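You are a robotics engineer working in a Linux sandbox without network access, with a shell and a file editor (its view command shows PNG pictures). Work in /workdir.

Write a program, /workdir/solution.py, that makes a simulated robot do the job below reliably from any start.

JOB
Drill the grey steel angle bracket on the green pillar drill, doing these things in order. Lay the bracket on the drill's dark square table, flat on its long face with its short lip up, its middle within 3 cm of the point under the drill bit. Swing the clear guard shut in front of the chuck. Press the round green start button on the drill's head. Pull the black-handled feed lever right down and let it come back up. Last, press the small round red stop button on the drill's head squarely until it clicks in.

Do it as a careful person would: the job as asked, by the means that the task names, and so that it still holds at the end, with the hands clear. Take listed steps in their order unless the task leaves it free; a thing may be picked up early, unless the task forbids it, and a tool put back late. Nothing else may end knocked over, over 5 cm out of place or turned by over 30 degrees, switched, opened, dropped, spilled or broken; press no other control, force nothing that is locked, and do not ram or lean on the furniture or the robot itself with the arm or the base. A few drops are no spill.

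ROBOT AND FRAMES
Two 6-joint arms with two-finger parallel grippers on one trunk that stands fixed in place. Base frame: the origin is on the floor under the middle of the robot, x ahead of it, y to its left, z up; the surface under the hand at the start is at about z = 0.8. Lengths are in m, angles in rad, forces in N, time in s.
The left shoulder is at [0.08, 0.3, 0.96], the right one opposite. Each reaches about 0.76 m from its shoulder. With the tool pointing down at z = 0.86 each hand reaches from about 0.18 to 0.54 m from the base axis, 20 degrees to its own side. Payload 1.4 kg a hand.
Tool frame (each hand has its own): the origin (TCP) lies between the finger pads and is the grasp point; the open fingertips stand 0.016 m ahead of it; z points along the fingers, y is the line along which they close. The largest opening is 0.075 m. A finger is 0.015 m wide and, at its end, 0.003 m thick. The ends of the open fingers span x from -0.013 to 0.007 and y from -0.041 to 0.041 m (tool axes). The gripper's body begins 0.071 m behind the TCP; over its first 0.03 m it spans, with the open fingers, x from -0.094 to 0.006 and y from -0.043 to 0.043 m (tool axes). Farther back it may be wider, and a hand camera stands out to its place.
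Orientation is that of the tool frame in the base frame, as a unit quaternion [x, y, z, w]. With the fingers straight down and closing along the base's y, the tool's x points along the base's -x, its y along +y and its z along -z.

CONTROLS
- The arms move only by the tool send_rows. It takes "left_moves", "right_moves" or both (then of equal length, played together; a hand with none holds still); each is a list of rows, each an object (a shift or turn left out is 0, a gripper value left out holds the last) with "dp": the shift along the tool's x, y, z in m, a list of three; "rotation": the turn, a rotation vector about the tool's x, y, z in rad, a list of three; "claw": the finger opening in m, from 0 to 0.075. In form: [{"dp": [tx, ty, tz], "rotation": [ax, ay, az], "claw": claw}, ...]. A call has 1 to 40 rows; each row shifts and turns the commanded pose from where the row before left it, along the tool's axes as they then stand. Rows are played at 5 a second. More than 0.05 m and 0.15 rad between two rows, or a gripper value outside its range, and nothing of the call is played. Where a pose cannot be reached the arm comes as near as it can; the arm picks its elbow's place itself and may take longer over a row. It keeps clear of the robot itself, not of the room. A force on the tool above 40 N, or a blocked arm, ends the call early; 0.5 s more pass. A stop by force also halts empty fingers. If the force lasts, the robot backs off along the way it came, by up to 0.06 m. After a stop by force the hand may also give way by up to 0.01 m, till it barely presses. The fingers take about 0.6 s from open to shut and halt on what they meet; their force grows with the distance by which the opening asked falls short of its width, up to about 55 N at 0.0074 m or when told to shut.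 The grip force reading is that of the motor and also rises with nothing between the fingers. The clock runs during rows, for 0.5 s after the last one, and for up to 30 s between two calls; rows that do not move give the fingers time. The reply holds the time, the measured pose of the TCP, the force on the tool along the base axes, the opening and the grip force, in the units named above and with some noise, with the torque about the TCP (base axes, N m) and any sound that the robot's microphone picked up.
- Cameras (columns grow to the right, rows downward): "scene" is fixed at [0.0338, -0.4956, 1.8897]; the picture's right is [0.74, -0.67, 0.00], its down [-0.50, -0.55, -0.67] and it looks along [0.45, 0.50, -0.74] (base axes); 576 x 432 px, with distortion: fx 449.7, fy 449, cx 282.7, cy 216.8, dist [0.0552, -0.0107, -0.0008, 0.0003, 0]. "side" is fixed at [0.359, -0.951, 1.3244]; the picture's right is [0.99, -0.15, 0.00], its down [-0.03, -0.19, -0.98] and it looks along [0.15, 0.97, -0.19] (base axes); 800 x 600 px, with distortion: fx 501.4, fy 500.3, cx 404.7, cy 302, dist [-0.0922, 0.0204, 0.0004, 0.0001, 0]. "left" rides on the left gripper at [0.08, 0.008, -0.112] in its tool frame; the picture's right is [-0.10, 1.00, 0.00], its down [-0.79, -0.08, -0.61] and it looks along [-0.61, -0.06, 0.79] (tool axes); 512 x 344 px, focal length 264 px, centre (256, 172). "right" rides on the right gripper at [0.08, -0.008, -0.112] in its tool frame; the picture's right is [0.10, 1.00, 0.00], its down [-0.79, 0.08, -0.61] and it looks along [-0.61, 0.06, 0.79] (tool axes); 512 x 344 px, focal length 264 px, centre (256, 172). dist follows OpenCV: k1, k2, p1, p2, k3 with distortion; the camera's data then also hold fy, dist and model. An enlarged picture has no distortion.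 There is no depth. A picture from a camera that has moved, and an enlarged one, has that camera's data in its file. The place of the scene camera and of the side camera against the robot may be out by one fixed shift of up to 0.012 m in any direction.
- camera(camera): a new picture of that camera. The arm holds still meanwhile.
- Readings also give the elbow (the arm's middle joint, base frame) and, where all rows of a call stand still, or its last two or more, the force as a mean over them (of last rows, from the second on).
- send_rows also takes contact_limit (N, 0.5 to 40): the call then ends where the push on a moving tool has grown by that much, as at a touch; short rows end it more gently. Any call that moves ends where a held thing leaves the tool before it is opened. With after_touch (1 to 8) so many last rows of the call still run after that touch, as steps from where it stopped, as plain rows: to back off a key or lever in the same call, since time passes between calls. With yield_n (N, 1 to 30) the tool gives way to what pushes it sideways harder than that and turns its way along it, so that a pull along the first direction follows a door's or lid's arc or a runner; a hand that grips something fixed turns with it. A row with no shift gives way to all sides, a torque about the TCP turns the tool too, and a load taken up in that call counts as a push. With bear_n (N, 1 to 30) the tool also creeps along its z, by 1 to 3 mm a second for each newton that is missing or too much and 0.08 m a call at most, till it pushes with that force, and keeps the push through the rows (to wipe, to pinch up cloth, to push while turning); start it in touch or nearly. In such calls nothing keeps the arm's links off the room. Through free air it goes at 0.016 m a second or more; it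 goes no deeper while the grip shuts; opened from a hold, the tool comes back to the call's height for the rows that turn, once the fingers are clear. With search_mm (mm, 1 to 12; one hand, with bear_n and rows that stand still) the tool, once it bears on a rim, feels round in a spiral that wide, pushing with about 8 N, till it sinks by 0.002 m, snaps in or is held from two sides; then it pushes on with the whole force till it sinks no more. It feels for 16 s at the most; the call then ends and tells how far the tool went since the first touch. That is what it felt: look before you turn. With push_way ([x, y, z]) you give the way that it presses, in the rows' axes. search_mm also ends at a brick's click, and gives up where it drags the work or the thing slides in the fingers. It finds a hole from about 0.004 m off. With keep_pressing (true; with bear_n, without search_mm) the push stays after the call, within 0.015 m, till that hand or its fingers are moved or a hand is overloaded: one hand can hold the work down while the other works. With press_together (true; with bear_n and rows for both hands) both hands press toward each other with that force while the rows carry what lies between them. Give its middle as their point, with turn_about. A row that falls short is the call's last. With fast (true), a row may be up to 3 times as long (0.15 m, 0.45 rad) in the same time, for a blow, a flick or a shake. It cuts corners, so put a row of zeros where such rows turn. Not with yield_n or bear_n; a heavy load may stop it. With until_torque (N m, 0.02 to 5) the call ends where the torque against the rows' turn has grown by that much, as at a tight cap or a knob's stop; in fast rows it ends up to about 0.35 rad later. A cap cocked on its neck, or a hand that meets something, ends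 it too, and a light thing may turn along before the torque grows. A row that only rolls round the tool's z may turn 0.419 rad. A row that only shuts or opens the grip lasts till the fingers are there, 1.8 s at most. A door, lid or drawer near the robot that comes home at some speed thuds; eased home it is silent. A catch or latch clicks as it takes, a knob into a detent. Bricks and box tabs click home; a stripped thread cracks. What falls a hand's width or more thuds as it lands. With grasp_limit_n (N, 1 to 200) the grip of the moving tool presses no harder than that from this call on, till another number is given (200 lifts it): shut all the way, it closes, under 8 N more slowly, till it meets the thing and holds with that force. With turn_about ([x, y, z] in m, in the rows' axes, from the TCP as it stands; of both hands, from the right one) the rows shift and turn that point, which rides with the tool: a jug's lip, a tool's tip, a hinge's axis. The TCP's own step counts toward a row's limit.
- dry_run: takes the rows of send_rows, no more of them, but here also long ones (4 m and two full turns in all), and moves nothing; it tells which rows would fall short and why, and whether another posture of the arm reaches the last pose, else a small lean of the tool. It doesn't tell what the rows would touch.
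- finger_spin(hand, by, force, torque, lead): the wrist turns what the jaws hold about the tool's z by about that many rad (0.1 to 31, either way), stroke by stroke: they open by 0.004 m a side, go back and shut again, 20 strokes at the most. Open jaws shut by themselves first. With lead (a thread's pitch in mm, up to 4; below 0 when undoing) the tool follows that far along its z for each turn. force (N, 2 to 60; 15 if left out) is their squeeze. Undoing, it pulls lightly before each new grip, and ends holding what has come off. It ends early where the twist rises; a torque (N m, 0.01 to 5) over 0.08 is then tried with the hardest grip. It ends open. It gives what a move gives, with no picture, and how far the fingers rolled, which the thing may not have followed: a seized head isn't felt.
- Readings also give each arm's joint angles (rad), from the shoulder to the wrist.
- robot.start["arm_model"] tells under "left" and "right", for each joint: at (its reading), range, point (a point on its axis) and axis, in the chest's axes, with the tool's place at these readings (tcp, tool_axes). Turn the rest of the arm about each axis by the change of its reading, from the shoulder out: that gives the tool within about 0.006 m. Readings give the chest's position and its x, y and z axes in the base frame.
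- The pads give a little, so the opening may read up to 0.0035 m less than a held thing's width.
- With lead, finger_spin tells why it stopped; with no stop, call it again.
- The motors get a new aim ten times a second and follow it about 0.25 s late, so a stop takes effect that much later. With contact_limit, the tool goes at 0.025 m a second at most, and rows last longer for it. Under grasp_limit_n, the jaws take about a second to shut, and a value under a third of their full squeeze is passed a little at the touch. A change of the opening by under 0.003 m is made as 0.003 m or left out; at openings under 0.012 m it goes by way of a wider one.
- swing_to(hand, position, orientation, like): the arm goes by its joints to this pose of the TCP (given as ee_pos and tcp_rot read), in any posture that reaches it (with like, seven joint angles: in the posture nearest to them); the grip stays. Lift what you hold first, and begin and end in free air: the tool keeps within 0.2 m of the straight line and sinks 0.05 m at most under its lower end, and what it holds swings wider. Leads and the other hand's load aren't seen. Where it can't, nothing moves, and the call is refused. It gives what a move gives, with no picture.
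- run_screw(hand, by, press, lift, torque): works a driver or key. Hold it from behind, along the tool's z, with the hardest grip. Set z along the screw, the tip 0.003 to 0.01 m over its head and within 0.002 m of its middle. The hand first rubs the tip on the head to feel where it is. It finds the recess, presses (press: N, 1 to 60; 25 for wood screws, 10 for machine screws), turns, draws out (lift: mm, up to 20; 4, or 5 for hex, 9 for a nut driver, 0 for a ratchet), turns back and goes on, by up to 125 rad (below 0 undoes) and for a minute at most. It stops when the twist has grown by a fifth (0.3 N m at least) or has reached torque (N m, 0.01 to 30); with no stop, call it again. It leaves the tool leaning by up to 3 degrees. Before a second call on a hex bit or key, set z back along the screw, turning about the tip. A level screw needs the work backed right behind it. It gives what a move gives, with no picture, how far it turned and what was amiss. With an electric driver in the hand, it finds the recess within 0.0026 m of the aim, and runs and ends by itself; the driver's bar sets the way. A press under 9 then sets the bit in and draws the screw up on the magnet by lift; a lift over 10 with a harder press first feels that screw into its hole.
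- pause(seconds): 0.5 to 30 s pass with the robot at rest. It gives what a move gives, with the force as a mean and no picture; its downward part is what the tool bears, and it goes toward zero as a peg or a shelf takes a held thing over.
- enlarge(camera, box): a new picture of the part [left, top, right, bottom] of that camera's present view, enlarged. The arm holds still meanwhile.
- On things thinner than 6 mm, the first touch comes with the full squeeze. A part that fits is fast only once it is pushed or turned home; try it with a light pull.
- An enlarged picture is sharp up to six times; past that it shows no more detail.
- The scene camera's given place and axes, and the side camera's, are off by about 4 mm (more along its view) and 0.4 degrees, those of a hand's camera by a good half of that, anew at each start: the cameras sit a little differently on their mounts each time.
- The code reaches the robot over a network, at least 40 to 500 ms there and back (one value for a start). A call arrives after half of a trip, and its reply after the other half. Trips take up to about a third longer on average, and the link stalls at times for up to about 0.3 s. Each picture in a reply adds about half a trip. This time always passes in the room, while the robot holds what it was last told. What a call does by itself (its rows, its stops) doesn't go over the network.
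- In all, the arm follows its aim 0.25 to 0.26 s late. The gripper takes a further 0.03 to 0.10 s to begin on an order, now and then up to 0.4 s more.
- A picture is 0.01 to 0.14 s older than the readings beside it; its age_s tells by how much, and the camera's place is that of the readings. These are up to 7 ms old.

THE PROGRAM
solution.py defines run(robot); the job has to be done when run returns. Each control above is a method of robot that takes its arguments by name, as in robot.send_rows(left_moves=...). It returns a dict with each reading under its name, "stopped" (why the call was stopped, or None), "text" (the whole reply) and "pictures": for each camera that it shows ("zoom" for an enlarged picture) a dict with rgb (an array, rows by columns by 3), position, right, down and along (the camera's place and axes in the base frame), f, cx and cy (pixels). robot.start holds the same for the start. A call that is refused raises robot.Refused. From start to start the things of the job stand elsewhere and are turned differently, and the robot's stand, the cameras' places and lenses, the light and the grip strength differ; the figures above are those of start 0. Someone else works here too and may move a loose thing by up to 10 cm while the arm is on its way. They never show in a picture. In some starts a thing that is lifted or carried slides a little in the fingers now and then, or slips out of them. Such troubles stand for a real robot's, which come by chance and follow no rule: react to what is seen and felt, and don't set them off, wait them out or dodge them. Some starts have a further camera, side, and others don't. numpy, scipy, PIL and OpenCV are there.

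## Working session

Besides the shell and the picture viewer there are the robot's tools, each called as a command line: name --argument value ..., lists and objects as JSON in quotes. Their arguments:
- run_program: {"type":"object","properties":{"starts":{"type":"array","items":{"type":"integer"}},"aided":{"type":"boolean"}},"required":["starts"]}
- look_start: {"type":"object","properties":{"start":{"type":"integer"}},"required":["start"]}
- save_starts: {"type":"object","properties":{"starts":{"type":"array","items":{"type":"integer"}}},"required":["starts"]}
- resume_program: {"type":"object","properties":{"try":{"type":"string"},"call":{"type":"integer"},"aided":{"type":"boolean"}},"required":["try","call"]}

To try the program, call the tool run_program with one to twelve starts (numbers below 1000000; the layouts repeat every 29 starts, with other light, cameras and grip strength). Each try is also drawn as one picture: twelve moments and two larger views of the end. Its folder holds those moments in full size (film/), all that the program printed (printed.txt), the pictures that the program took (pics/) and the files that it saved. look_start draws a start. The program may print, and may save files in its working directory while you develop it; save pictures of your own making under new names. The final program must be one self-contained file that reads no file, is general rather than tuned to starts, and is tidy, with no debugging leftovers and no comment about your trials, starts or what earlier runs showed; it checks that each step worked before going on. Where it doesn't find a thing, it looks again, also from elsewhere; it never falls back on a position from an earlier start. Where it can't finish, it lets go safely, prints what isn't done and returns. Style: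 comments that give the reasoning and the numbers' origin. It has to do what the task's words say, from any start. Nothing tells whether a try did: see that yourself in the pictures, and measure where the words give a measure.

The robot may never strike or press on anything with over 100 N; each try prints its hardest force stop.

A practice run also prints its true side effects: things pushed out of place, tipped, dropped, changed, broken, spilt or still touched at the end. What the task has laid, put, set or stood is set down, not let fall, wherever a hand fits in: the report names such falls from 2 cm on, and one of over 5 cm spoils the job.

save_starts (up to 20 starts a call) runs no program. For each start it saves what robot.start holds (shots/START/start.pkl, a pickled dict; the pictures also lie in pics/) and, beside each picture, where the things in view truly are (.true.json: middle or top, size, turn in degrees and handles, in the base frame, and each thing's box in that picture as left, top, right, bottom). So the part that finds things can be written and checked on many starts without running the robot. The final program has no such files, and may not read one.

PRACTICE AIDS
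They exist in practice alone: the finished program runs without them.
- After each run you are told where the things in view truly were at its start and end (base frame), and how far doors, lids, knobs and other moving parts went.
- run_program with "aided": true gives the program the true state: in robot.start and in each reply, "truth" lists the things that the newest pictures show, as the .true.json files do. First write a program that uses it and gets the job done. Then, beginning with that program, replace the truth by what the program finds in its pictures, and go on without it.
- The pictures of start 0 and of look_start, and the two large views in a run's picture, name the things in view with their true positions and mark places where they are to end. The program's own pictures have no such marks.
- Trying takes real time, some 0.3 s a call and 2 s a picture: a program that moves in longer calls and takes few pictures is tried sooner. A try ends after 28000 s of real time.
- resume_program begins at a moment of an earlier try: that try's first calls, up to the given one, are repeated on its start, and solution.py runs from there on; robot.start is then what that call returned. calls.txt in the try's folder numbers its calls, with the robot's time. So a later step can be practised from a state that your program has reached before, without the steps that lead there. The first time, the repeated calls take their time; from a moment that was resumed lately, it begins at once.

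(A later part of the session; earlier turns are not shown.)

```bash
cd /workdir && wc -l parts/*.py && cat parts/a_geom.py parts/b_shapes.py
```

```text
   78 parts/a_geom.py
  146 parts/b_shapes.py
  104 parts/c_view.py
   62 parts/d_kin.py
  174 parts/e_belief.py
  221 parts/f_arm.py
  741 parts/g_job.py
 1526 total
import copy
import itertools

import cv2
import numpy as np
from scipy.spatial.transform import Rotation

HANDS = ("right", "left")
X, Y, Z = np.eye(3)


class Trouble(Exception):
    """A step could not be done."""


# ---------------------------------------------------------------- geometry

def turn(vector):
    return cv2.Rodrigues(np.array(vector, float))[0]


def about(axis, degrees):
    return turn(axis * np.radians(degrees))


def frame(place=(0, 0, 0), axes=np.eye(3)):
    pose = np.eye(4)
    pose[:3, :3], pose[:3, 3] = axes, place
    return pose


def nudge(twist):
    """The pose made of a rotation vector and a shift."""
    return frame(twist[3:], turn(twist[:3]))


def twist_of(pose):
    return np.r_[Rotation.from_matrix(pose[:3, :3]).as_rotvec(), pose[:3, 3]]


def inverse(pose):
    return frame(-pose[:3, 3] @ pose[:3, :3], pose[:3, :3].T)


def apply(pose, points):
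    return np.asarray(points, float) @ pose[:3, :3].T + pose[:3, 3]


def shifted(pose, by):
    return frame(by) @ pose


def backed(pose, by):
    """A tool pose drawn back along its fingers."""
    return pose @ frame(-by * Z)


def blend(a, b, share):
    """The pose that share of the straight way from a to b."""
    return a @ nudge(share * twist_of(inverse(a) @ b))


def flat(x, y, z, yaw):
    return frame((x, y, z), about(Z, yaw))


def yaw_of(pose):
    return np.degrees(np.arctan2(pose[1, 0], pose[0, 0]))


def aim(yaw, pitch, roll=0):
    """Tool axes; pitch 0 points the fingers down, pitch 90 ahead."""
    return about(Z, yaw) @ about(Y, 180 - pitch) @ about(Z, roll)


def length(vectors):
    return np.linalg.norm(vectors, axis=-1)


# ---------------------------------------------------------------- shapes

class Shape:
    """Rounded boxes, rods and drawn lines, and the edges that they show to a camera."""

    def __init__(self, boxes=(), rods=(), lines=(), signs=(), solids=()):
        self.boxes = [(np.array(low), np.array(high), r) for low, high, r in boxes]
        self.rods = [(np.array(a), np.array(b), r) for a, b, r in rods]
        self.lines = [pair for line in lines for pair in zip(line, line[1:])]
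        self.signs = [pair for sign in signs for pair in zip(sign, sign[1:] + sign[:1])]
        # Solids hide what lies behind them. They are shrunk, so as not to hide their own edges.
        shrunk = [(low + .3 * r + .001, high - .3 * r - .001) for low, high, r in self.boxes]
        shrunk += [(np.add(low, .0005), np.subtract(high, .0005)) for low, high in solids]
        self.solids = np.reshape(shrunk, (-1, 2, 3))

    def segments(self, eye):
        found = list(self.lines)
        # Signs are on faces that look along -x; at under 7 degrees they are only a streak.
        found += [(a, b) for a, b in self.signs if a[0] - eye[0] > .12 * length(eye - a)]
        for low, high, r in self.boxes:
            for k, si, sj in itertools.product(range(3), (-1, 1), (-1, 1)):
                i, j = (k + 1) % 3, (k + 2) % 3
                a, b = low + r, high - r
                a[i] = b[i] = high[i] - r if si > 0 else low[i] + r
                a[j] = b[j] = high[j] - r if sj > 0 else low[j] + r
                faces_seen = int(si * (eye[i] - a[i]) > r) + int(sj * (eye[j] - a[j]) > r)
                # A rounded edge shows only where it is the outline.
                if faces_seen == 1 or (faces_seen == 2 and r == 0):
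                    out = np.zeros(3)
                    out[i], out[j] = a[j] - eye[j], eye[i] - a[i]
                    out *= r * np.sign(out[i] * si + out[j] * sj) / length(out)
                    found.append((a + out, b + out))
        for a, b, r in self.rods:
            out = np.cross(b - a, eye - a)
            out *= r / length(out)
            found += [(a + out, b + out), (a - out, b - out)]
        return np.array(found)

    def hides(self, points, eye):
        rays = eye - points + 1e-9
        steps = (self.solids[:, :, None] - points) / rays
        enter, leave = steps.min(1).max(2), steps.max(1).min(2)
        return ((enter < leave) & (leave > 0) & (enter < 1)).any(0)

    def on_outline(self, points, directions, eye):
        """Whether the sight passes the shape by, 2 mm to one side of each edge point."""
        aside = np.cross(directions, points - eye)
        aside *= .002 / length(aside)[:, None]
        return ~(self.hides(2 * (points + aside) - eye, eye) & self.hides(2 * (points - aside) - eye, eye))

    def edges(self, eye, spacing):
        """Points on the visible edges, about that angle apart, and the edges' directions."""
        ends = self.segments(eye)
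        along = ends[:, 1] - ends[:, 0]
        sight = ends.mean(1) - eye
        counts = np.clip(length(np.cross(along, sight)) / length(sight) ** 2 / spacing, 1, 25).astype(int)
        which = np.repeat(np.arange(len(ends)), counts)
        share = (np.arange(len(which)) - (np.cumsum(counts) - counts)[which] + .5) / counts[which]
        points = ends[which, 0] + share[:, None] * along[which]
        seen = ~self.hides(points, eye)
        return points[seen], along[which][seen]


def plate(x, y0, y1, z0, z1):
    return [(x, y0, z0), (x, y1, z0), (x, y1, z1), (x, y0, z1)]


def disc(x, y, z, r):
    return [(x, y + r * np.cos(t), z + r * np.sin(t)) for t in np.arange(12) * np.pi / 6]


# The drill's frame has its origin on the table under the bit, x toward the column and z up.
# Its dimensions are those of this type of drill, measured by fitting its edges in pictures.
BENCH_Z = -.12
BENCH_FRONT = -.25
TABLE = ((-.100, -.100, -.0175), (.128, .100, 0), 0)
FENCE = ((.030, -.0585, 0), (.0444, .0585, .0105), 0)
FOOT = ((-.141, -.121, BENCH_Z), (.240, .121, -.077), .0126)
HEAD = ((-.065, -.060, .241), (.209, .060, .400), .0136)
COVER = ((-.079, -.075, .381), (.330, .075, .4405), .020)
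BUTTONS = [np.array([-.079, y, .330]) for y in (.028, -.028)]
LAMP = np.array([-.072, 0, .270])
LEVER_HUB = np.array([.020, -.072, .300])
LEVER_REST = 47.2       # degrees above level
LEVER_STOP = 100        # degrees from rest to its own stop
LEVER_ON_WORK = 80      # the bit hangs 64 mm over the flange and comes down 0.8 mm a degree
GUARD_PIVOT = np.array([.025, .056, 0])


def on_lever(radius, pulled=0):
    """A point of the lever's axis; the lever leans outward by 0.15 of its length."""
    angle = np.radians(LEVER_REST - pulled)
    return LEVER_HUB + radius * np.array([-np.cos(angle), -.15, np.sin(angle)])


def on_guard(out, along, z, opened):
    """A point that swings with the guard. The front pane is 0.07 out and reaches 0.106 along."""
    return GUARD_PIVOT + about(Z, -opened) @ (-out, -along, z)


DRILL = Shape(
    boxes=[TABLE, FENCE, FOOT, HEAD, COVER],
    rods=[((.170, 0, .03), (.170, 0, .24), .028),         # column
          ((0, 0, .19), (0, 0, .24), .020),               # quill
          ((0, 0, .15), (0, 0, .178), .0195),             # chuck
          (on_lever(.11), on_lever(.185), .0135),         # lever's handle
          (on_lever(.03), on_lever(.10), .006)],          # lever's rod
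    signs=[plate(-.0817, -.05, .05, .3954, .4261),        # warning label
           plate(-.0656, .0046, .0514, .3002, .3125),     # words under the buttons
           plate(-.0656, -.0514, -.0046, .3002, .3125)] + [disc(*b, .0103) for b in BUTTONS],
    solids=[((.150, -.020, 0), (.190, .020, .24)), ((-.014, -.014, .125), (.014, .014, .24))])

# The bracket's frame has its origin under its middle; the lip is at its +y end.
# It is 0.09 x 0.05 x 0.03 and bent from 8 mm steel, which makes about 0.35 kg.
BRACKET = Shape(boxes=[((-.025, -.045, 0), (.025, .045, .008), 0),
                       ((-.025, .037, .003), (.025, .045, .03), .0025)])
BRACKET_CORNERS = np.array([(x, y, z) for x in (-.025, .025) for y, z in (
    (-.045, 0), (0, 0), (.045, 0), (.045, .03), (.037, .03), (.037, .008), (-.045, .008))])
BRACKET_WEIGHT = 3.4
BRACKET_BALANCE = np.array([0, .008, .007])
LIP_Y = .041
# Where a fingertip may push it: a spot at the foot of a face, and the direction into that face.
PUSH_SPOTS = [(np.array([side * .025, y, 0]), -side * X) for side in (1, -1) for y in (-.036, -.02, -.005, .008, .021)]
PUSH_SPOTS += [(np.array([0, -.045, 0]), Y)]
# A push that passes the balance point at this distance turns the bracket as much as it shifts it.
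FRICTION_RADIUS = .038
FLANGE_SPOTS = [(x, y, .008) for x in (-.016, -.009, .009, .016) for y in (-.035, -.015, .005, .02)]
GROUND_SPOTS = [(x, y, 0) for x in (-.04, .04) for y in (-.03, 0, .03)] + [(0, -.06, 0), (0, .06, 0)]

# A finger's outline as (tool x, distance from its inner face, tool z), measured in the hand's camera.
FINGER = [(.0092, .0204, -.051), (.0068, .0076, -.0136), (.0068, .0017, .0172),
          (.0026, 0, .0154), (-.0081, 0, .0126), (-.040, 0, -.035)]


def fingers(opening):
    return Shape(lines=[[(x, side * (opening / 2 + out), z) for x, out, z in FINGER] for side in (-1, 1)])


def gripper_bodies(opening):
    """Corners of convex bodies that cover the gripper in its own camera's picture."""
    tip = FINGER[1:5] + [(-.026, 0, -.0136)]
    root = [FINGER[1], tip[-1], (.009, .024, -.051), (.009, .026, -.072), (-.06, 0, -.06)]
    bodies = [[(x, side * (opening / 2 + out), z) for x, out, z in part] for side in (-1, 1) for part in (tip, root)]
    return bodies + [list(itertools.product((-.05, .009), (-opening / 2 - .03, opening / 2 + .03), (-.09, -.058)))]
```

```bash
cd /workdir && cat parts/c_view.py parts/d_kin.py
```

```text
# ---------------------------------------------------------------- pictures

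def camera_pose(picture):
    axes = np.column_stack([picture[key] for key in ("right", "down", "along")])
    return frame(picture["position"], Rotation.from_matrix(axes).as_matrix())


def contrast(step):
    """Size of a step in log colour. A change of hue counts threefold, as shadows make none."""
    return np.sqrt(step.mean(-1) ** 2 + 9 * step.var(-1))


def is_grey(colours):
    """Bench and drill are green by 0.4 and more in log colour; a camera's cast stays under 0.25."""
    red, green, blue = colours.T
    return (np.abs(green - red) < .25) & (np.abs(blue - red) < .4)


class View:
    """One picture. Its methods take points in the camera's own axes."""

    def __init__(self, camera, picture):
        self.camera, self.pose = camera, camera_pose(picture)
        self.focal = picture["f"]
        self.centre = np.array([picture["cx"], picture["cy"]]) - .5
        self.rgb = np.asarray(picture["rgb"])
        if picture.get("dist") is not None:
            wanted = np.array([[self.focal, 0, picture["cx"]], [0, self.focal, picture["cy"]], [0, 0, 1]])
            lens = wanted.copy()
            lens[1, 1] = picture["fy"]
            self.rgb = cv2.undistort(self.rgb, lens, np.array(picture["dist"]), None, wanted)
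        # In logarithms brightness and colour cast drop out of every difference;
        # the 15 keeps the grain of dark parts from growing.
        self.log = cv2.GaussianBlur(np.log(self.rgb.astype(np.float32) + 15), (0, 0), .8)
        self.free = np.zeros(self.rgb.shape[:2], np.uint8)
        self.free[6:-6, 6:-6] = 1
        self.maps = {}

    def pixels(self, points):
        return self.focal * points[..., :2] / np.maximum(points[..., 2:], .01) + self.centre

    def cells(self, points):
        """Row and column of each point; those outside fall on the border, which is not free."""
        spots = np.clip(np.round(self.pixels(points)), 0, np.subtract(self.free.shape[::-1], 1)).astype(int)
        return spots[..., 1], spots[..., 0]

    def shows(self, points):
        return self.free[self.cells(points)] > 0

    def colours(self, points):
        return self.log[self.cells(points)]

    def block(self, points):
        """Leave out the part of the picture that a convex body with these corners covers."""
        hull = cv2.convexHull(np.round(self.pixels(points)).astype(np.int32))
        cv2.fillConvexPoly(self.free, hull, 0)
        cv2.polylines(self.free, [hull], True, 0, 7)

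    def normals(self, points, directions):
        along = self.pixels(points + 1e-3 * directions) - self.pixels(points)
        return along[:, ::-1] * (1, -1) / (length(along)[:, None] + 1e-12)

    def edge_maps(self, reach):
        """For eight directions, how clear an edge (0 to 1) lies within reach pixels of each place."""
        if not self.maps:
            across, down = cv2.Sobel(self.log, -1, 1, 0) / 8, cv2.Sobel(self.log, -1, 0, 1) / 8
            maps = np.array([contrast(across * np.cos(a) + down * np.sin(a)) for a in np.arange(8) * np.pi / 8])
            top = maps.max(0) + 1e-6
            self.maps[0] = (np.minimum(top / .1, 1) * (maps / top) ** 4 * self.free).astype(np.float32)
        if reach not in self.maps:
            self.maps[reach] = np.array([cv2.dilate(m, np.ones((2 * reach + 1,) * 2)) for m in self.maps[0]])
        return self.maps[reach]

    def scores(self, points, directions, tries, reach):
        """Mean edge clearness under each of several slightly different placings of the points."""
        normals = self.normals(points, directions)
        bins = np.round(np.arctan2(normals[:, 1], normals[:, 0]) * 8 / np.pi).astype(int) % 8
        return self.edge_maps(reach)[(bins, *self.cells(tries))].mean(1)

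    def match(self, points, directions, reach):
        """Look across each edge point, up to reach pixels; give the edge found and its weight."""
        spots, normals = self.pixels(points), self.normals(points, directions)
        offsets = np.arange(-reach - 1, reach + 1.01, .5)
        line = spots[:, None] + offsets[:, None] * normals[:, None]
        profile = 0
        for aside in (-1, 0, 1):
            grid = (line + aside * (normals[:, ::-1] * (1, -1))[:, None]).astype(np.float32)
            profile = profile + cv2.remap(self.log, grid, None, cv2.INTER_LINEAR, None, cv2.BORDER_REPLICATE) / 3
        steps = contrast(profile[:, 2:] - profile[:, :-2])
        before, here, after, offsets = steps[:, :-2], steps[:, 1:-1], steps[:, 2:], offsets[2:-2]
        # Of several clear edges (0.15 and over) the nearest is the likeliest; 0.015 is mere grain.
        merit = np.minimum(here, .15) * np.exp(-.5 * (offsets / (.6 * reach)) ** 2) * (here >= before) * (here >= after)
        best = np.arange(len(points)), merit.argmax(1)
        bend = np.minimum(before[best] - 2 * here[best] + after[best], -1e-9)
        found = offsets[best[1]] + np.clip(.25 * (before[best] - after[best]) / bend, -.5, .5)
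        return spots + found[:, None] * normals, normals, np.minimum(here[best] / .1, 1) * (merit[best] > .015)

    def misses(self, points, targets, normals):
        """Pixels from each point to its edge, and how they change with a twist of the points."""
        slope = np.column_stack([normals, -(normals * points[:, :2]).sum(1) / points[:, 2]])
        slope *= self.focal / points[:, 2:]
        return ((targets - self.pixels(points)) * normals).sum(1), np.hstack([np.cross(points, slope), slope])


# ---------------------------------------------------------------- the arms' build

# From robot.start["arm_model"]: six joints, each as its offset from the one before and its axis.
SHOULDER = {"left": np.array([.06, .3, .96]), "right": np.array([.06, -.3, .96])}
CHAIN = [((0, 0, 0), Z), ((.02, 0, 0), Y), ((0, 0, .264), Y), ((-.06, 0, .245), Y), ((0, 0, .074), -X), ((0, 0, 0), Z)]
WRIST_TO_TOOL = frame((.044, 0, .1663))
UPPER_ARM, FOREARM, ELBOW_STRAIGHT = .264, .2523, .2402
# The elbow is kept 0.25 rad short of straight, where the arm no longer follows a pose well.
LOWEST = np.array([-2, -1.2, ELBOW_STRAIGHT + .25, -1.53, -1.53, -2.05])
HIGHEST = np.array([2, 1.9, 2.9, 1.53, 1.53, 2.05])
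# N m per rad, from the sag under known loads.
STIFFNESS = np.array([80, 80, 80, 10, 10, 10.])


def links(hand, joints):
    """The frames of the six joints and of the tool."""
    poses = [frame(SHOULDER[hand])]
    for (offset, axis), angle in zip(CHAIN, joints):
        poses.append(poses[-1] @ frame(offset, turn(axis * angle)))
    return poses[1:] + [poses[-1] @ WRIST_TO_TOOL]


def forward(hand, joints):
    return links(hand, joints)[-1]


def joints_for(hand, pose):
    """The joints that give a pose; out of reach, the elbow comes out straight."""
    wrist = (pose @ inverse(WRIST_TO_TOOL))[:3, 3] - SHOULDER[hand]
    heading = np.arctan2(wrist[1], wrist[0])
    axes = turn(-Z * heading) @ pose[:3, :3]
    tilt = (np.arctan2(axes[0, 2], axes[2, 2]) + np.pi / 2) % (2 * np.pi) - np.pi / 2
    out = np.hypot(*wrist[:2]) - .02 - .074 * np.sin(tilt)
    up = wrist[2] - .074 * np.cos(tilt)
    bend = np.arccos(np.clip((out ** 2 + up ** 2 - UPPER_ARM ** 2 - FOREARM ** 2) / (2 * UPPER_ARM * FOREARM), -1, 1))
    shoulder = np.arctan2(out, up) - np.arctan2(FOREARM * np.sin(bend), UPPER_ARM + FOREARM * np.cos(bend))
    elbow = bend + ELBOW_STRAIGHT
    return np.array([heading, shoulder, elbow, tilt - shoulder - elbow,
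                     np.arcsin(np.clip(axes[1, 2], -1, 1)), np.arctan2(axes[1, 0], axes[1, 1])])


def jacobian(hand, joints):
    """Rows: the tool's shift and turn (base axes). Columns: the joints."""
    *poses, tool = links(hand, joints)
    axes = np.array([pose[:3, :3] @ axis for pose, (_, axis) in zip(poses, CHAIN)])
    return np.hstack([np.cross(axes, tool[:3, 3] - np.array(poses)[:, :3, 3]), axes]).T


def room(joints):
    """Radians left to the nearest joint limit."""
    return min((joints - LOWEST).min(), (HIGHEST - joints).min())


def within_reach(joints):
    """Where the elbow would be too straight, shoulder and wrist go along with it, which keeps the height."""
    return np.clip(joints + max(LOWEST[2] - joints[2], 0) * np.array([0, -.49, 1, -.51, 0, 0]), LOWEST, HIGHEST)


def read_pose(reply, hand):
    return frame(reply[hand + "_ee_pos"], Rotation.from_quat(reply[hand + "_tcp_rot"]).as_matrix())
```

```bash
cd /workdir && cat parts/e_belief.py parts/f_arm.py
```

```text
# ---------------------------------------------------------------- where things are

class Belief:
    """One Kalman filter for the drill, the bracket and the errors of cameras and arms.

    The readings are off by degrees, so the drill itself is the measuring gauge: each picture
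    that shows it tells where the camera, and with it the hand, truly is.
    All poses that this class gives are in the drill's frame.
    """

    DRILL, BRACKET = np.s_[0:4], np.s_[4:10]
    MOUNT = {"scene": np.s_[10:16], "side": np.s_[16:22], "right": np.s_[22:28], "left": np.s_[28:34]}
    OFFSETS = {"right": np.s_[34:40], "left": np.s_[40:46]}
    SHIFT = {"right": np.s_[46:49], "left": np.s_[49:52]}

    def __init__(self, start):
        self.state, self.doubt = np.zeros(52), np.zeros((52, 52))
        self.joints, self.mounts = {}, {}
        self.anchor, self.holder = np.eye(4), None
        # The search for the drill begins ahead of the robot, on a bench at the given z = 0.8.
        self.state[self.DRILL] = .65, 0, .8 - BENCH_Z, 0
        # The spreads are those that the robot's description gives for its cameras and joints. As the fingertips
        # are off by degrees but only by millimetres, a shift of the arm has to make up for its wrist's error.
        for camera in ("scene", "side"):
            self.forget(self.MOUNT[camera], [.006] * 3 + [.006, .006, .008])
        for hand in HANDS:
            self.forget(self.MOUNT[hand], [.004] * 3 + [.0018, .0018, .003])
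            self.forget(self.OFFSETS[hand], [.009] * 3 + [.04] * 3)
            self.forget(self.SHIFT[hand], [.011, .005, .003])
            self.joints[hand] = joints_for(hand, read_pose(start, hand))
            self.mounts[hand] = inverse(read_pose(start, hand)) @ camera_pose(start["pictures"][hand])

    def forget(self, part, spreads):
        self.doubt[part, :] = self.doubt[:, part] = 0
        self.loosen(part, spreads)

    def loosen(self, part, spreads):
        self.doubt[part, part] += np.diag(np.square(spreads))

    def note(self, hand, pose):
        """Take in a pose reading. The errors wander by about 0.3 degrees and 2 mm per rad of motion."""
        joints = joints_for(hand, pose)
        travel = np.sqrt(length(joints - self.joints[hand]))
        self.loosen(self.OFFSETS[hand], travel * np.array([.002] * 3 + [.005] * 3))
        self.loosen(self.SHIFT[hand], [travel * .001] * 3)
        self.joints[hand] = joints

    def drill(self):
        """The drill's frame in the robot's."""
        return frame(self.state[:3], turn(Z * self.state[3]))

    def base(self, hand):
        return inverse(self.drill()) @ frame(self.state[self.SHIFT[hand]])

    def links(self, hand, joints):
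        return self.base(hand) @ np.array(links(hand, joints + self.state[self.OFFSETS[hand]]))

    def tool(self, hand):
        return self.links(hand, self.joints[hand])[-1]

    def joints_for(self, hand, pose):
        """What the joints read when the tool truly has this pose."""
        return joints_for(hand, inverse(self.base(hand)) @ pose) - self.state[self.OFFSETS[hand]]

    def eye(self, view):
        if view.camera in HANDS:
            given = self.tool(view.camera) @ self.mounts[view.camera]
        else:
            given = inverse(self.drill()) @ view.pose
        return given @ nudge(self.state[self.MOUNT[view.camera]])

    def bracket(self):
        carrier = self.tool(self.holder) if self.holder else np.eye(4)
        return carrier @ self.anchor @ nudge(self.state[self.BRACKET])

    def put_drill(self, pose):
        moved = self.drill() @ pose
        self.state[self.DRILL] = *moved[:3, 3], np.radians(yaw_of(moved))
        self.forget(self.DRILL, [.02, .02, .006, .06])

    def put_bracket(self, pose, spread):
        """The bracket lies flat about there; it may be turned by 0.1 rad for each cm of spread."""
        self.holder, self.anchor = None, pose
        self.state[self.BRACKET] = 0
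        self.forget(self.BRACKET, [.004, .004, 10 * spread, spread, spread, .0015])

    def take_bracket(self, hand):
        self.anchor = inverse(self.tool(hand)) @ self.bracket()
        self.holder = hand
        self.state[self.BRACKET] = 0
        self.forget(self.BRACKET, [.04] * 3 + [.004] * 3)

    def scan(self, view, shape, places, half, step):
        """Slide the shape over a level grid round each place; give the best poses, best first."""
        to_camera = inverse(self.eye(view))
        ticks = np.arange(-half, half + 1e-6, step)
        grid = np.array(list(itertools.product(ticks, ticks, [0])))
        found = []
        for place in places:
            pose = to_camera @ place
            points, directions = shape.edges(inverse(pose)[:3, 3], 8 / view.focal)
            points, directions = apply(pose, points), directions @ pose[:3, :3].T
            reach = int(np.clip(.6 * step * view.focal / length(pose[:3, 3]), 1, 4))
            scores = view.scores(points, directions, points + (grid @ to_camera[:3, :3].T)[:, None], reach)
            found.append((scores.max(), shifted(place, grid[scores.argmax()])))
        return [pose for _, pose in sorted(found, key=lambda item: -item[0])]

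    def fit(self, view, shape, where, loose=False):
        """Update by the edges of a shape that stands at where(self); give the share of them found."""
        def seen():
            return inverse(self.eye(view)) @ where(self)

        def edges(pose):
            eye = inverse(pose)[:3, 3]
            points, directions = shape.edges(eye, 5 / view.focal)
            keep = view.shows(apply(pose, points))
            if shape is BRACKET:
                keep &= ~DRILL.hides(apply(where(self), points) + .001 * Z, apply(where(self), eye))
            return points[keep], directions[keep] @ pose[:3, :3].T

        first, before = seen(), self.state
        slopes = []
        for step in np.eye(len(before)) * 1e-5:
            self.state = before + step
            slopes.append(twist_of(seen() @ inverse(first)) / 1e-5)
        self.state, slopes = before, np.transpose(slopes)
        spread = slopes @ self.doubt @ slopes.T
        points, directions = edges(first)
        if len(points) < 25:
            return 0
        twist = likeliest_twist(view, apply(first, points), directions, spread)
        if loose:
            # Where a loose thing was expected is only a start for the search; it says nothing about the arm.
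            self.loosen(self.BRACKET, [0, 0, .3, .05, .05, 0])
            spread = slopes @ self.doubt @ slopes.T
        for reach in (5, 4, 3, 2, 2):
            pose = nudge(twist) @ first
            points, directions = edges(pose)
            if len(points) < 25:
                return 0
            targets, normals, clearness = view.match(apply(pose, points), directions, reach)
            for _ in range(4):
                misses, rates = view.misses(apply(nudge(twist) @ first, points), targets, normals)
                # Neighbours on an edge err together, so each point counts as if good to 2 pixels only.
                weights = clearness / (1 + (3 * misses / reach) ** 2) / 4
                left = np.linalg.inv(rates.T @ (weights[:, None] * rates) + np.linalg.inv(spread))
                twist = twist + left @ (rates.T @ (weights * misses) - np.linalg.solve(spread, twist))
        gain = self.doubt @ slopes.T @ np.linalg.inv(spread)
        for _ in range(3):
            self.state = self.state + gain @ twist_of(nudge(twist) @ first @ inverse(seen()))
        self.doubt = self.doubt - gain @ (spread - left) @ gain.T
        found = (np.abs(misses) < 1.2) & (clearness > .2)
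        if shape is BRACKET:
            # Between its own faces an edge may not show at all, so only the outline is a must.
            return found[found | shape.on_outline(points, directions @ pose[:3, :3], inverse(pose)[:3, 3])].mean()
        return found.mean()


def likeliest_twist(view, points, directions, spread):
    """Search the whole of a twist's spread in ever finer draws, since edges draw in only from near."""
    draws = np.random.default_rng(0)
    root = np.linalg.cholesky((spread + spread.T) / 2)
    few = slice(None, None, 1 + len(points) // 200)
    points, directions = points[few], directions[few]
    best = np.zeros((1, 6))
    for width, count, reach in ((1.3, 6000, 2), (.45, 2500, 1), (.15, 1500, 1)):
        tries = np.vstack([best, draws.choice(best, count) + width * draws.standard_normal((count, 6))])
        twists = tries @ root.T
        moved = points @ Rotation.from_rotvec(-twists[:, :3]).as_matrix() + twists[:, None, 3:]
        merit = view.scores(points, directions, moved, reach) - .003 * (tries ** 2).sum(1)
        best = tries[np.argsort(-merit)[:25]]
    return root @ best[0]


# ---------------------------------------------------------------- moving the arms

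def box_round(points, by):
    return np.min(points, 0) - by, np.max(points, 0) + by


def box_distances(points, boxes):
    """From each box (rows) to each point (columns); below 0 inside."""
    outside = np.maximum(boxes[:, None, 0] - points, points - boxes[:, None, 1])
    return length(np.maximum(outside, 0)) + np.minimum(outside.max(2), 0)


CLAMPS = [((x - .013, -.143, BENCH_Z), (x + .013, .143, -.095)) for x in (-.107, .212)]
FIXTURES = [box[:2] for box in (TABLE, FENCE, FOOT, HEAD, COVER)] + CLAMPS + [
    ((BENCH_FRONT - .01, -2, -1), (.5, 2, BENCH_Z)),                    # bench
    ((.135, -.035, BENCH_Z), (.205, .035, .25)),                        # column
    ((-.020, -.020, .123), (.020, .020, .25)),                          # chuck
    ((-.010, -.010, .075), (.010, .010, .125)),                         # bit
    ((-.100, -2, BENCH_Z), (.5, -.53, .15)),                            # the neighbouring workplaces
    ((-.130, .40, BENCH_Z), (.5, 2, 0))]
BUTTON_BOXES = [box_round([*BUTTONS, LAMP], np.array([0, .011, .011]))]
LEVER_BOXES = [box_round([on_lever(r)], .014) for r in np.arange(.03, .2, .02)]


def guard_boxes(opened):
    pane = [(.07, along) for along in np.arange(0, .11, .02)] + [(.02, 0), (.045, 0)]
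    knob = [on_guard(out, .091, .18, opened) for out in (.07, .095)]
    return [box_round([on_guard(*spot, z, opened) for z in (.10, .21)], .008) for spot in pane] + [box_round(knob, .009)]


def gripper_balls(opening):
    """The gripper as balls (tool x, y, z, radius), from the robot's description and its own pictures."""
    balls = [(.087, 0, -.122, .021), (.045, 0, -.125, .01), (-.044, 0, -.115, .042), (-.044, 0, -.16, .04)]
    balls += [(x, y, z, .008) for x in (-.088, -.044, 0) for y in (-.037, 0, .037) for z in (-.066, -.092)]
    for side, z in itertools.product((-1, 1), np.arange(.015, -.07, -.016)):
        thick = np.interp(z, (-.055, -.014, .016), (.024, .008, .002))
        far = np.interp(z, (-.06, .012), (-.06, -.008))
        balls += [(x, side * (opening / 2 + out), z, .002) for x, out in ((.005, thick), (far / 2, .7 * thick), (far, 0))]
    return np.array(balls)


# The rest of the arm as balls, each on the frame of a joint: forearm, wrist, wrist motor.
ARM_BALLS = [(2, (-.06, 0, z), .045) for z in (.04, .11, .18)] + [(3, (0, 0, 0), .045), (3, (-.085, 0, .074), .034)]


class Arm:
    """Moves one hand to true poses in the drill's frame, though its joints are soft and stick."""

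    def __init__(self, job, hand):
        self.job, self.hand = job, hand
        self.command = read_pose(job.robot.start, hand)     # rows are steps from this pose
        self.command_sure = False
        self.width = job.robot.start[hand + "_gripper_width"]
        self.posture = job.robot.start[hand + "_joint angles"]
        self.trim = np.zeros(6)                             # what friction and sag take off the joints
        self.heard = ""
        self.resting = False

    @property
    def belief(self):
        return self.job.belief

    @property
    def pose(self):
        return self.belief.tool(self.hand)

    @property
    def loaded(self):
        return self.belief.holder == self.hand

    def heading(self, point):
        """The yaw in which the arm reaches out to a point."""
        way = point - apply(self.belief.base(self.hand), SHOULDER[self.hand])
        return np.degrees(np.arctan2(way[1], way[0]))

    # -- what can be reached

    def clearance(self, joints, balls, boxes):
        poses = self.belief.links(self.hand, joints)
        centres = np.vstack([apply(poses[-1], balls[:, :3])] + [apply(poses[k], at) for k, at, _ in ARM_BALLS])
        return (box_distances(centres, boxes) - np.r_[balls[:, 3], [r for *_, r in ARM_BALLS]]).min()

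    def ease(self, poses, balls, boxes, wanted=.008):
        """0 or less where a pose is out of reach or hits a box; 1 with 0.2 rad and the wanted clearance to spare."""
        least = 1
        for pose in poses:
            joints = self.belief.joints_for(self.hand, pose)
            least = min(least, room(joints) / .2)
            if least > 0:
                least = min(least, self.clearance(joints, balls, boxes) / wanted)
            if least <= 0:
                break
        return least

    def route(self, goal):
        """Joint waypoints to a pose: straight if that is clear, else drawn back and up at both ends."""
        balls, boxes = gripper_balls(self.width), self.job.obstacles()
        if self.loaded:
            corners = apply(inverse(self.pose) @ self.belief.bracket(), BRACKET_CORNERS)
            balls = np.vstack([balls, np.column_stack([corners, np.full(len(corners), .004)])])
        ends = [self.belief.joints[self.hand], self.belief.joints_for(self.hand, goal)]
        near = [self.clearance(end, balls, boxes) - .003 for end in ends]

        def clear(a, b, widening):
            # Under way the hand trails by 2 cm or so; only near the ends may it come as close as they do.
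            for joints in np.linspace(a, b, 3 + int(length(b - a) / .06)):
                need = min(.025, *(gap + widening * length(joints - end) for gap, end in zip(near, ends)))
                if self.clearance(joints, balls, boxes) < need:
                    return False
            return True

        def ways_out(end, widening):
            pose = self.belief.links(self.hand, end)[-1]
            vias = [self.belief.joints_for(self.hand, shifted(pose, (-back, 0, up)))
                    for back, up in itertools.product((0, .04, .09, .15), (0, .04, .09, .15, .22))]
            return [end] + [via for via in vias[1:] if room(via) > 0 and clear(end, via, widening)]

        for widening in (.04, 0):
            if clear(*ends, widening):
                return ends[1:]
            pairs = itertools.product(*(ways_out(end, widening) for end in ends))
            for a, b in sorted(pairs, key=lambda vias: length(np.diff([ends[0], *vias, ends[1]], axis=0)).sum()):
                if clear(a, b, widening):
                    return [a, b, ends[1]]
        raise Trouble("no free way for the %s hand" % self.hand)

    # -- sending

    def take_in(self, reply):
        self.belief.note(self.hand, read_pose(reply, self.hand))
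        self.width = reply[self.hand + "_gripper_width"]
        self.posture = reply[self.hand + "_joint angles"]
        self.heard += str(reply.get("heard", ""))
        if reply["stopped"]:
            # A stop leaves the command about where the hand stands.
            self.command, self.command_sure = read_pose(reply, self.hand), False
            self.trim = np.zeros(6)
            raise Trouble("the %s hand was stopped: %s" % (self.hand, reply["stopped"]))
        if "out of reach" in reply["text"]:
            # The robot then keeps the place, and takes the turn that it has got to for its command.
            self.command, self.command_sure = frame(self.command[:3, 3], read_pose(reply, self.hand)[:3, :3]), False

    def play(self, rows, **options):
        for first in range(0, len(rows), 40):
            self.take_in(self.job.robot.send_rows(**{self.hand + "_moves": rows[first:first + 40]}, **options))

    def send(self, waypoints, step, force=(0, 0, 0), share=1, settle=True, **options):
        """Lead the command through joint waypoints, step metres a row, offset so as to exert a force.

        A held bracket's weight is borne by the given share.
        """
        rows = []
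        self.resting = False
        for joints in waypoints:
            wrench = np.r_[force, 0., 0, 0]
            if self.loaded:
                arm = (self.belief.bracket() @ np.r_[BRACKET_BALANCE, 1] - self.pose[:, 3])[:3]
                wrench += share * BRACKET_WEIGHT * np.r_[Z, np.cross(arm, Z)]
            wrench = (wrench.reshape(2, 3) @ self.belief.drill()[:3, :3].T).ravel()
            goal = within_reach(joints + self.trim + wrench @ jacobian(self.hand, joints) / STIFFNESS)
            here = joints_for(self.hand, self.command)
            rates = [jacobian(self.hand, q) @ (goal - here) for q in (here, goal)]
            count = 1 + int(max(max(length(rate[:3]), .3 * length(rate[3:])) for rate in rates) / step)
            for between in np.linspace(here, goal, count + 1)[1:]:
                pose = forward(self.hand, between)
                twist = twist_of(inverse(self.command) @ pose)
                rows.append({"dp": twist[3:].tolist(), "rotation": twist[:3].tolist()})
                self.command = pose
        self.play(rows + [{}] * settle, **options)

    def grip(self, opening, limit=200):
        # Under a limit the fingers shut slowly.
        self.play([{"claw": opening}] + [{}] * (1 if limit == 200 else 8), grasp_limit_n=limit)

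    def move(self, pose, step=.008, **load):
        self.send([self.belief.joints_for(self.hand, pose)], step, **load)

    def travel(self, goal):
        """A long move through free air."""
        self.trim = np.zeros(6)
        self.send(self.route(goal), .02 if self.loaded else .028)
        self.confirm_command()

    def correct(self, pose):
        """Add what the joints fell short to the trim; over 0.08 rad it would be a contact, not friction."""
        short = within_reach(self.belief.joints_for(self.hand, pose)) - self.belief.joints[self.hand]
        self.trim = np.clip(self.trim + .85 * short, -.08, .08)

    def miss(self, pose):
        return length((self.pose - pose)[:3, 3])

    def creep(self, goal, within=.002):
        """Go straight to a pose in legs of 15 mm, correcting after each, and settle there."""
        start = self.pose
        gap = twist_of(inverse(start) @ goal)
        legs = 1 + int(max(length(gap[3:]), .15 * length(gap[:3])) / .015)
        for leg in range(1, legs + 4):
            pose = blend(start, goal, min(leg / legs, 1))
            self.move(pose)
            if leg >= legs and self.miss(goal) < within:
                return
            self.correct(pose)
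        if self.miss(goal) > within + .008:
            raise Trouble("something is in the way of the %s hand" % self.hand)

    def rest(self):
        """Park high and to the side, clear of the drill and of the other arm's work."""
        if not self.resting:
            place = SHOULDER[self.hand] * (1, 1.4, 1) + (.27, 0, .14)
            self.travel(inverse(self.belief.drill()) @ frame(place, aim(0, 60)))
            self.resting = True

    def confirm_command(self):
        """Rows only tell steps. After a stop, a swing to the pose already held makes the command known again."""
        if not self.command_sure:
            quaternion = Rotation.from_matrix(self.command[:3, :3]).as_quat()
            self.take_in(self.job.robot.swing_to(hand=self.hand, position=self.command[:3, 3].tolist(),
                                                 orientation=quaternion.tolist(), like=list(self.posture)))
            self.command_sure = True
```

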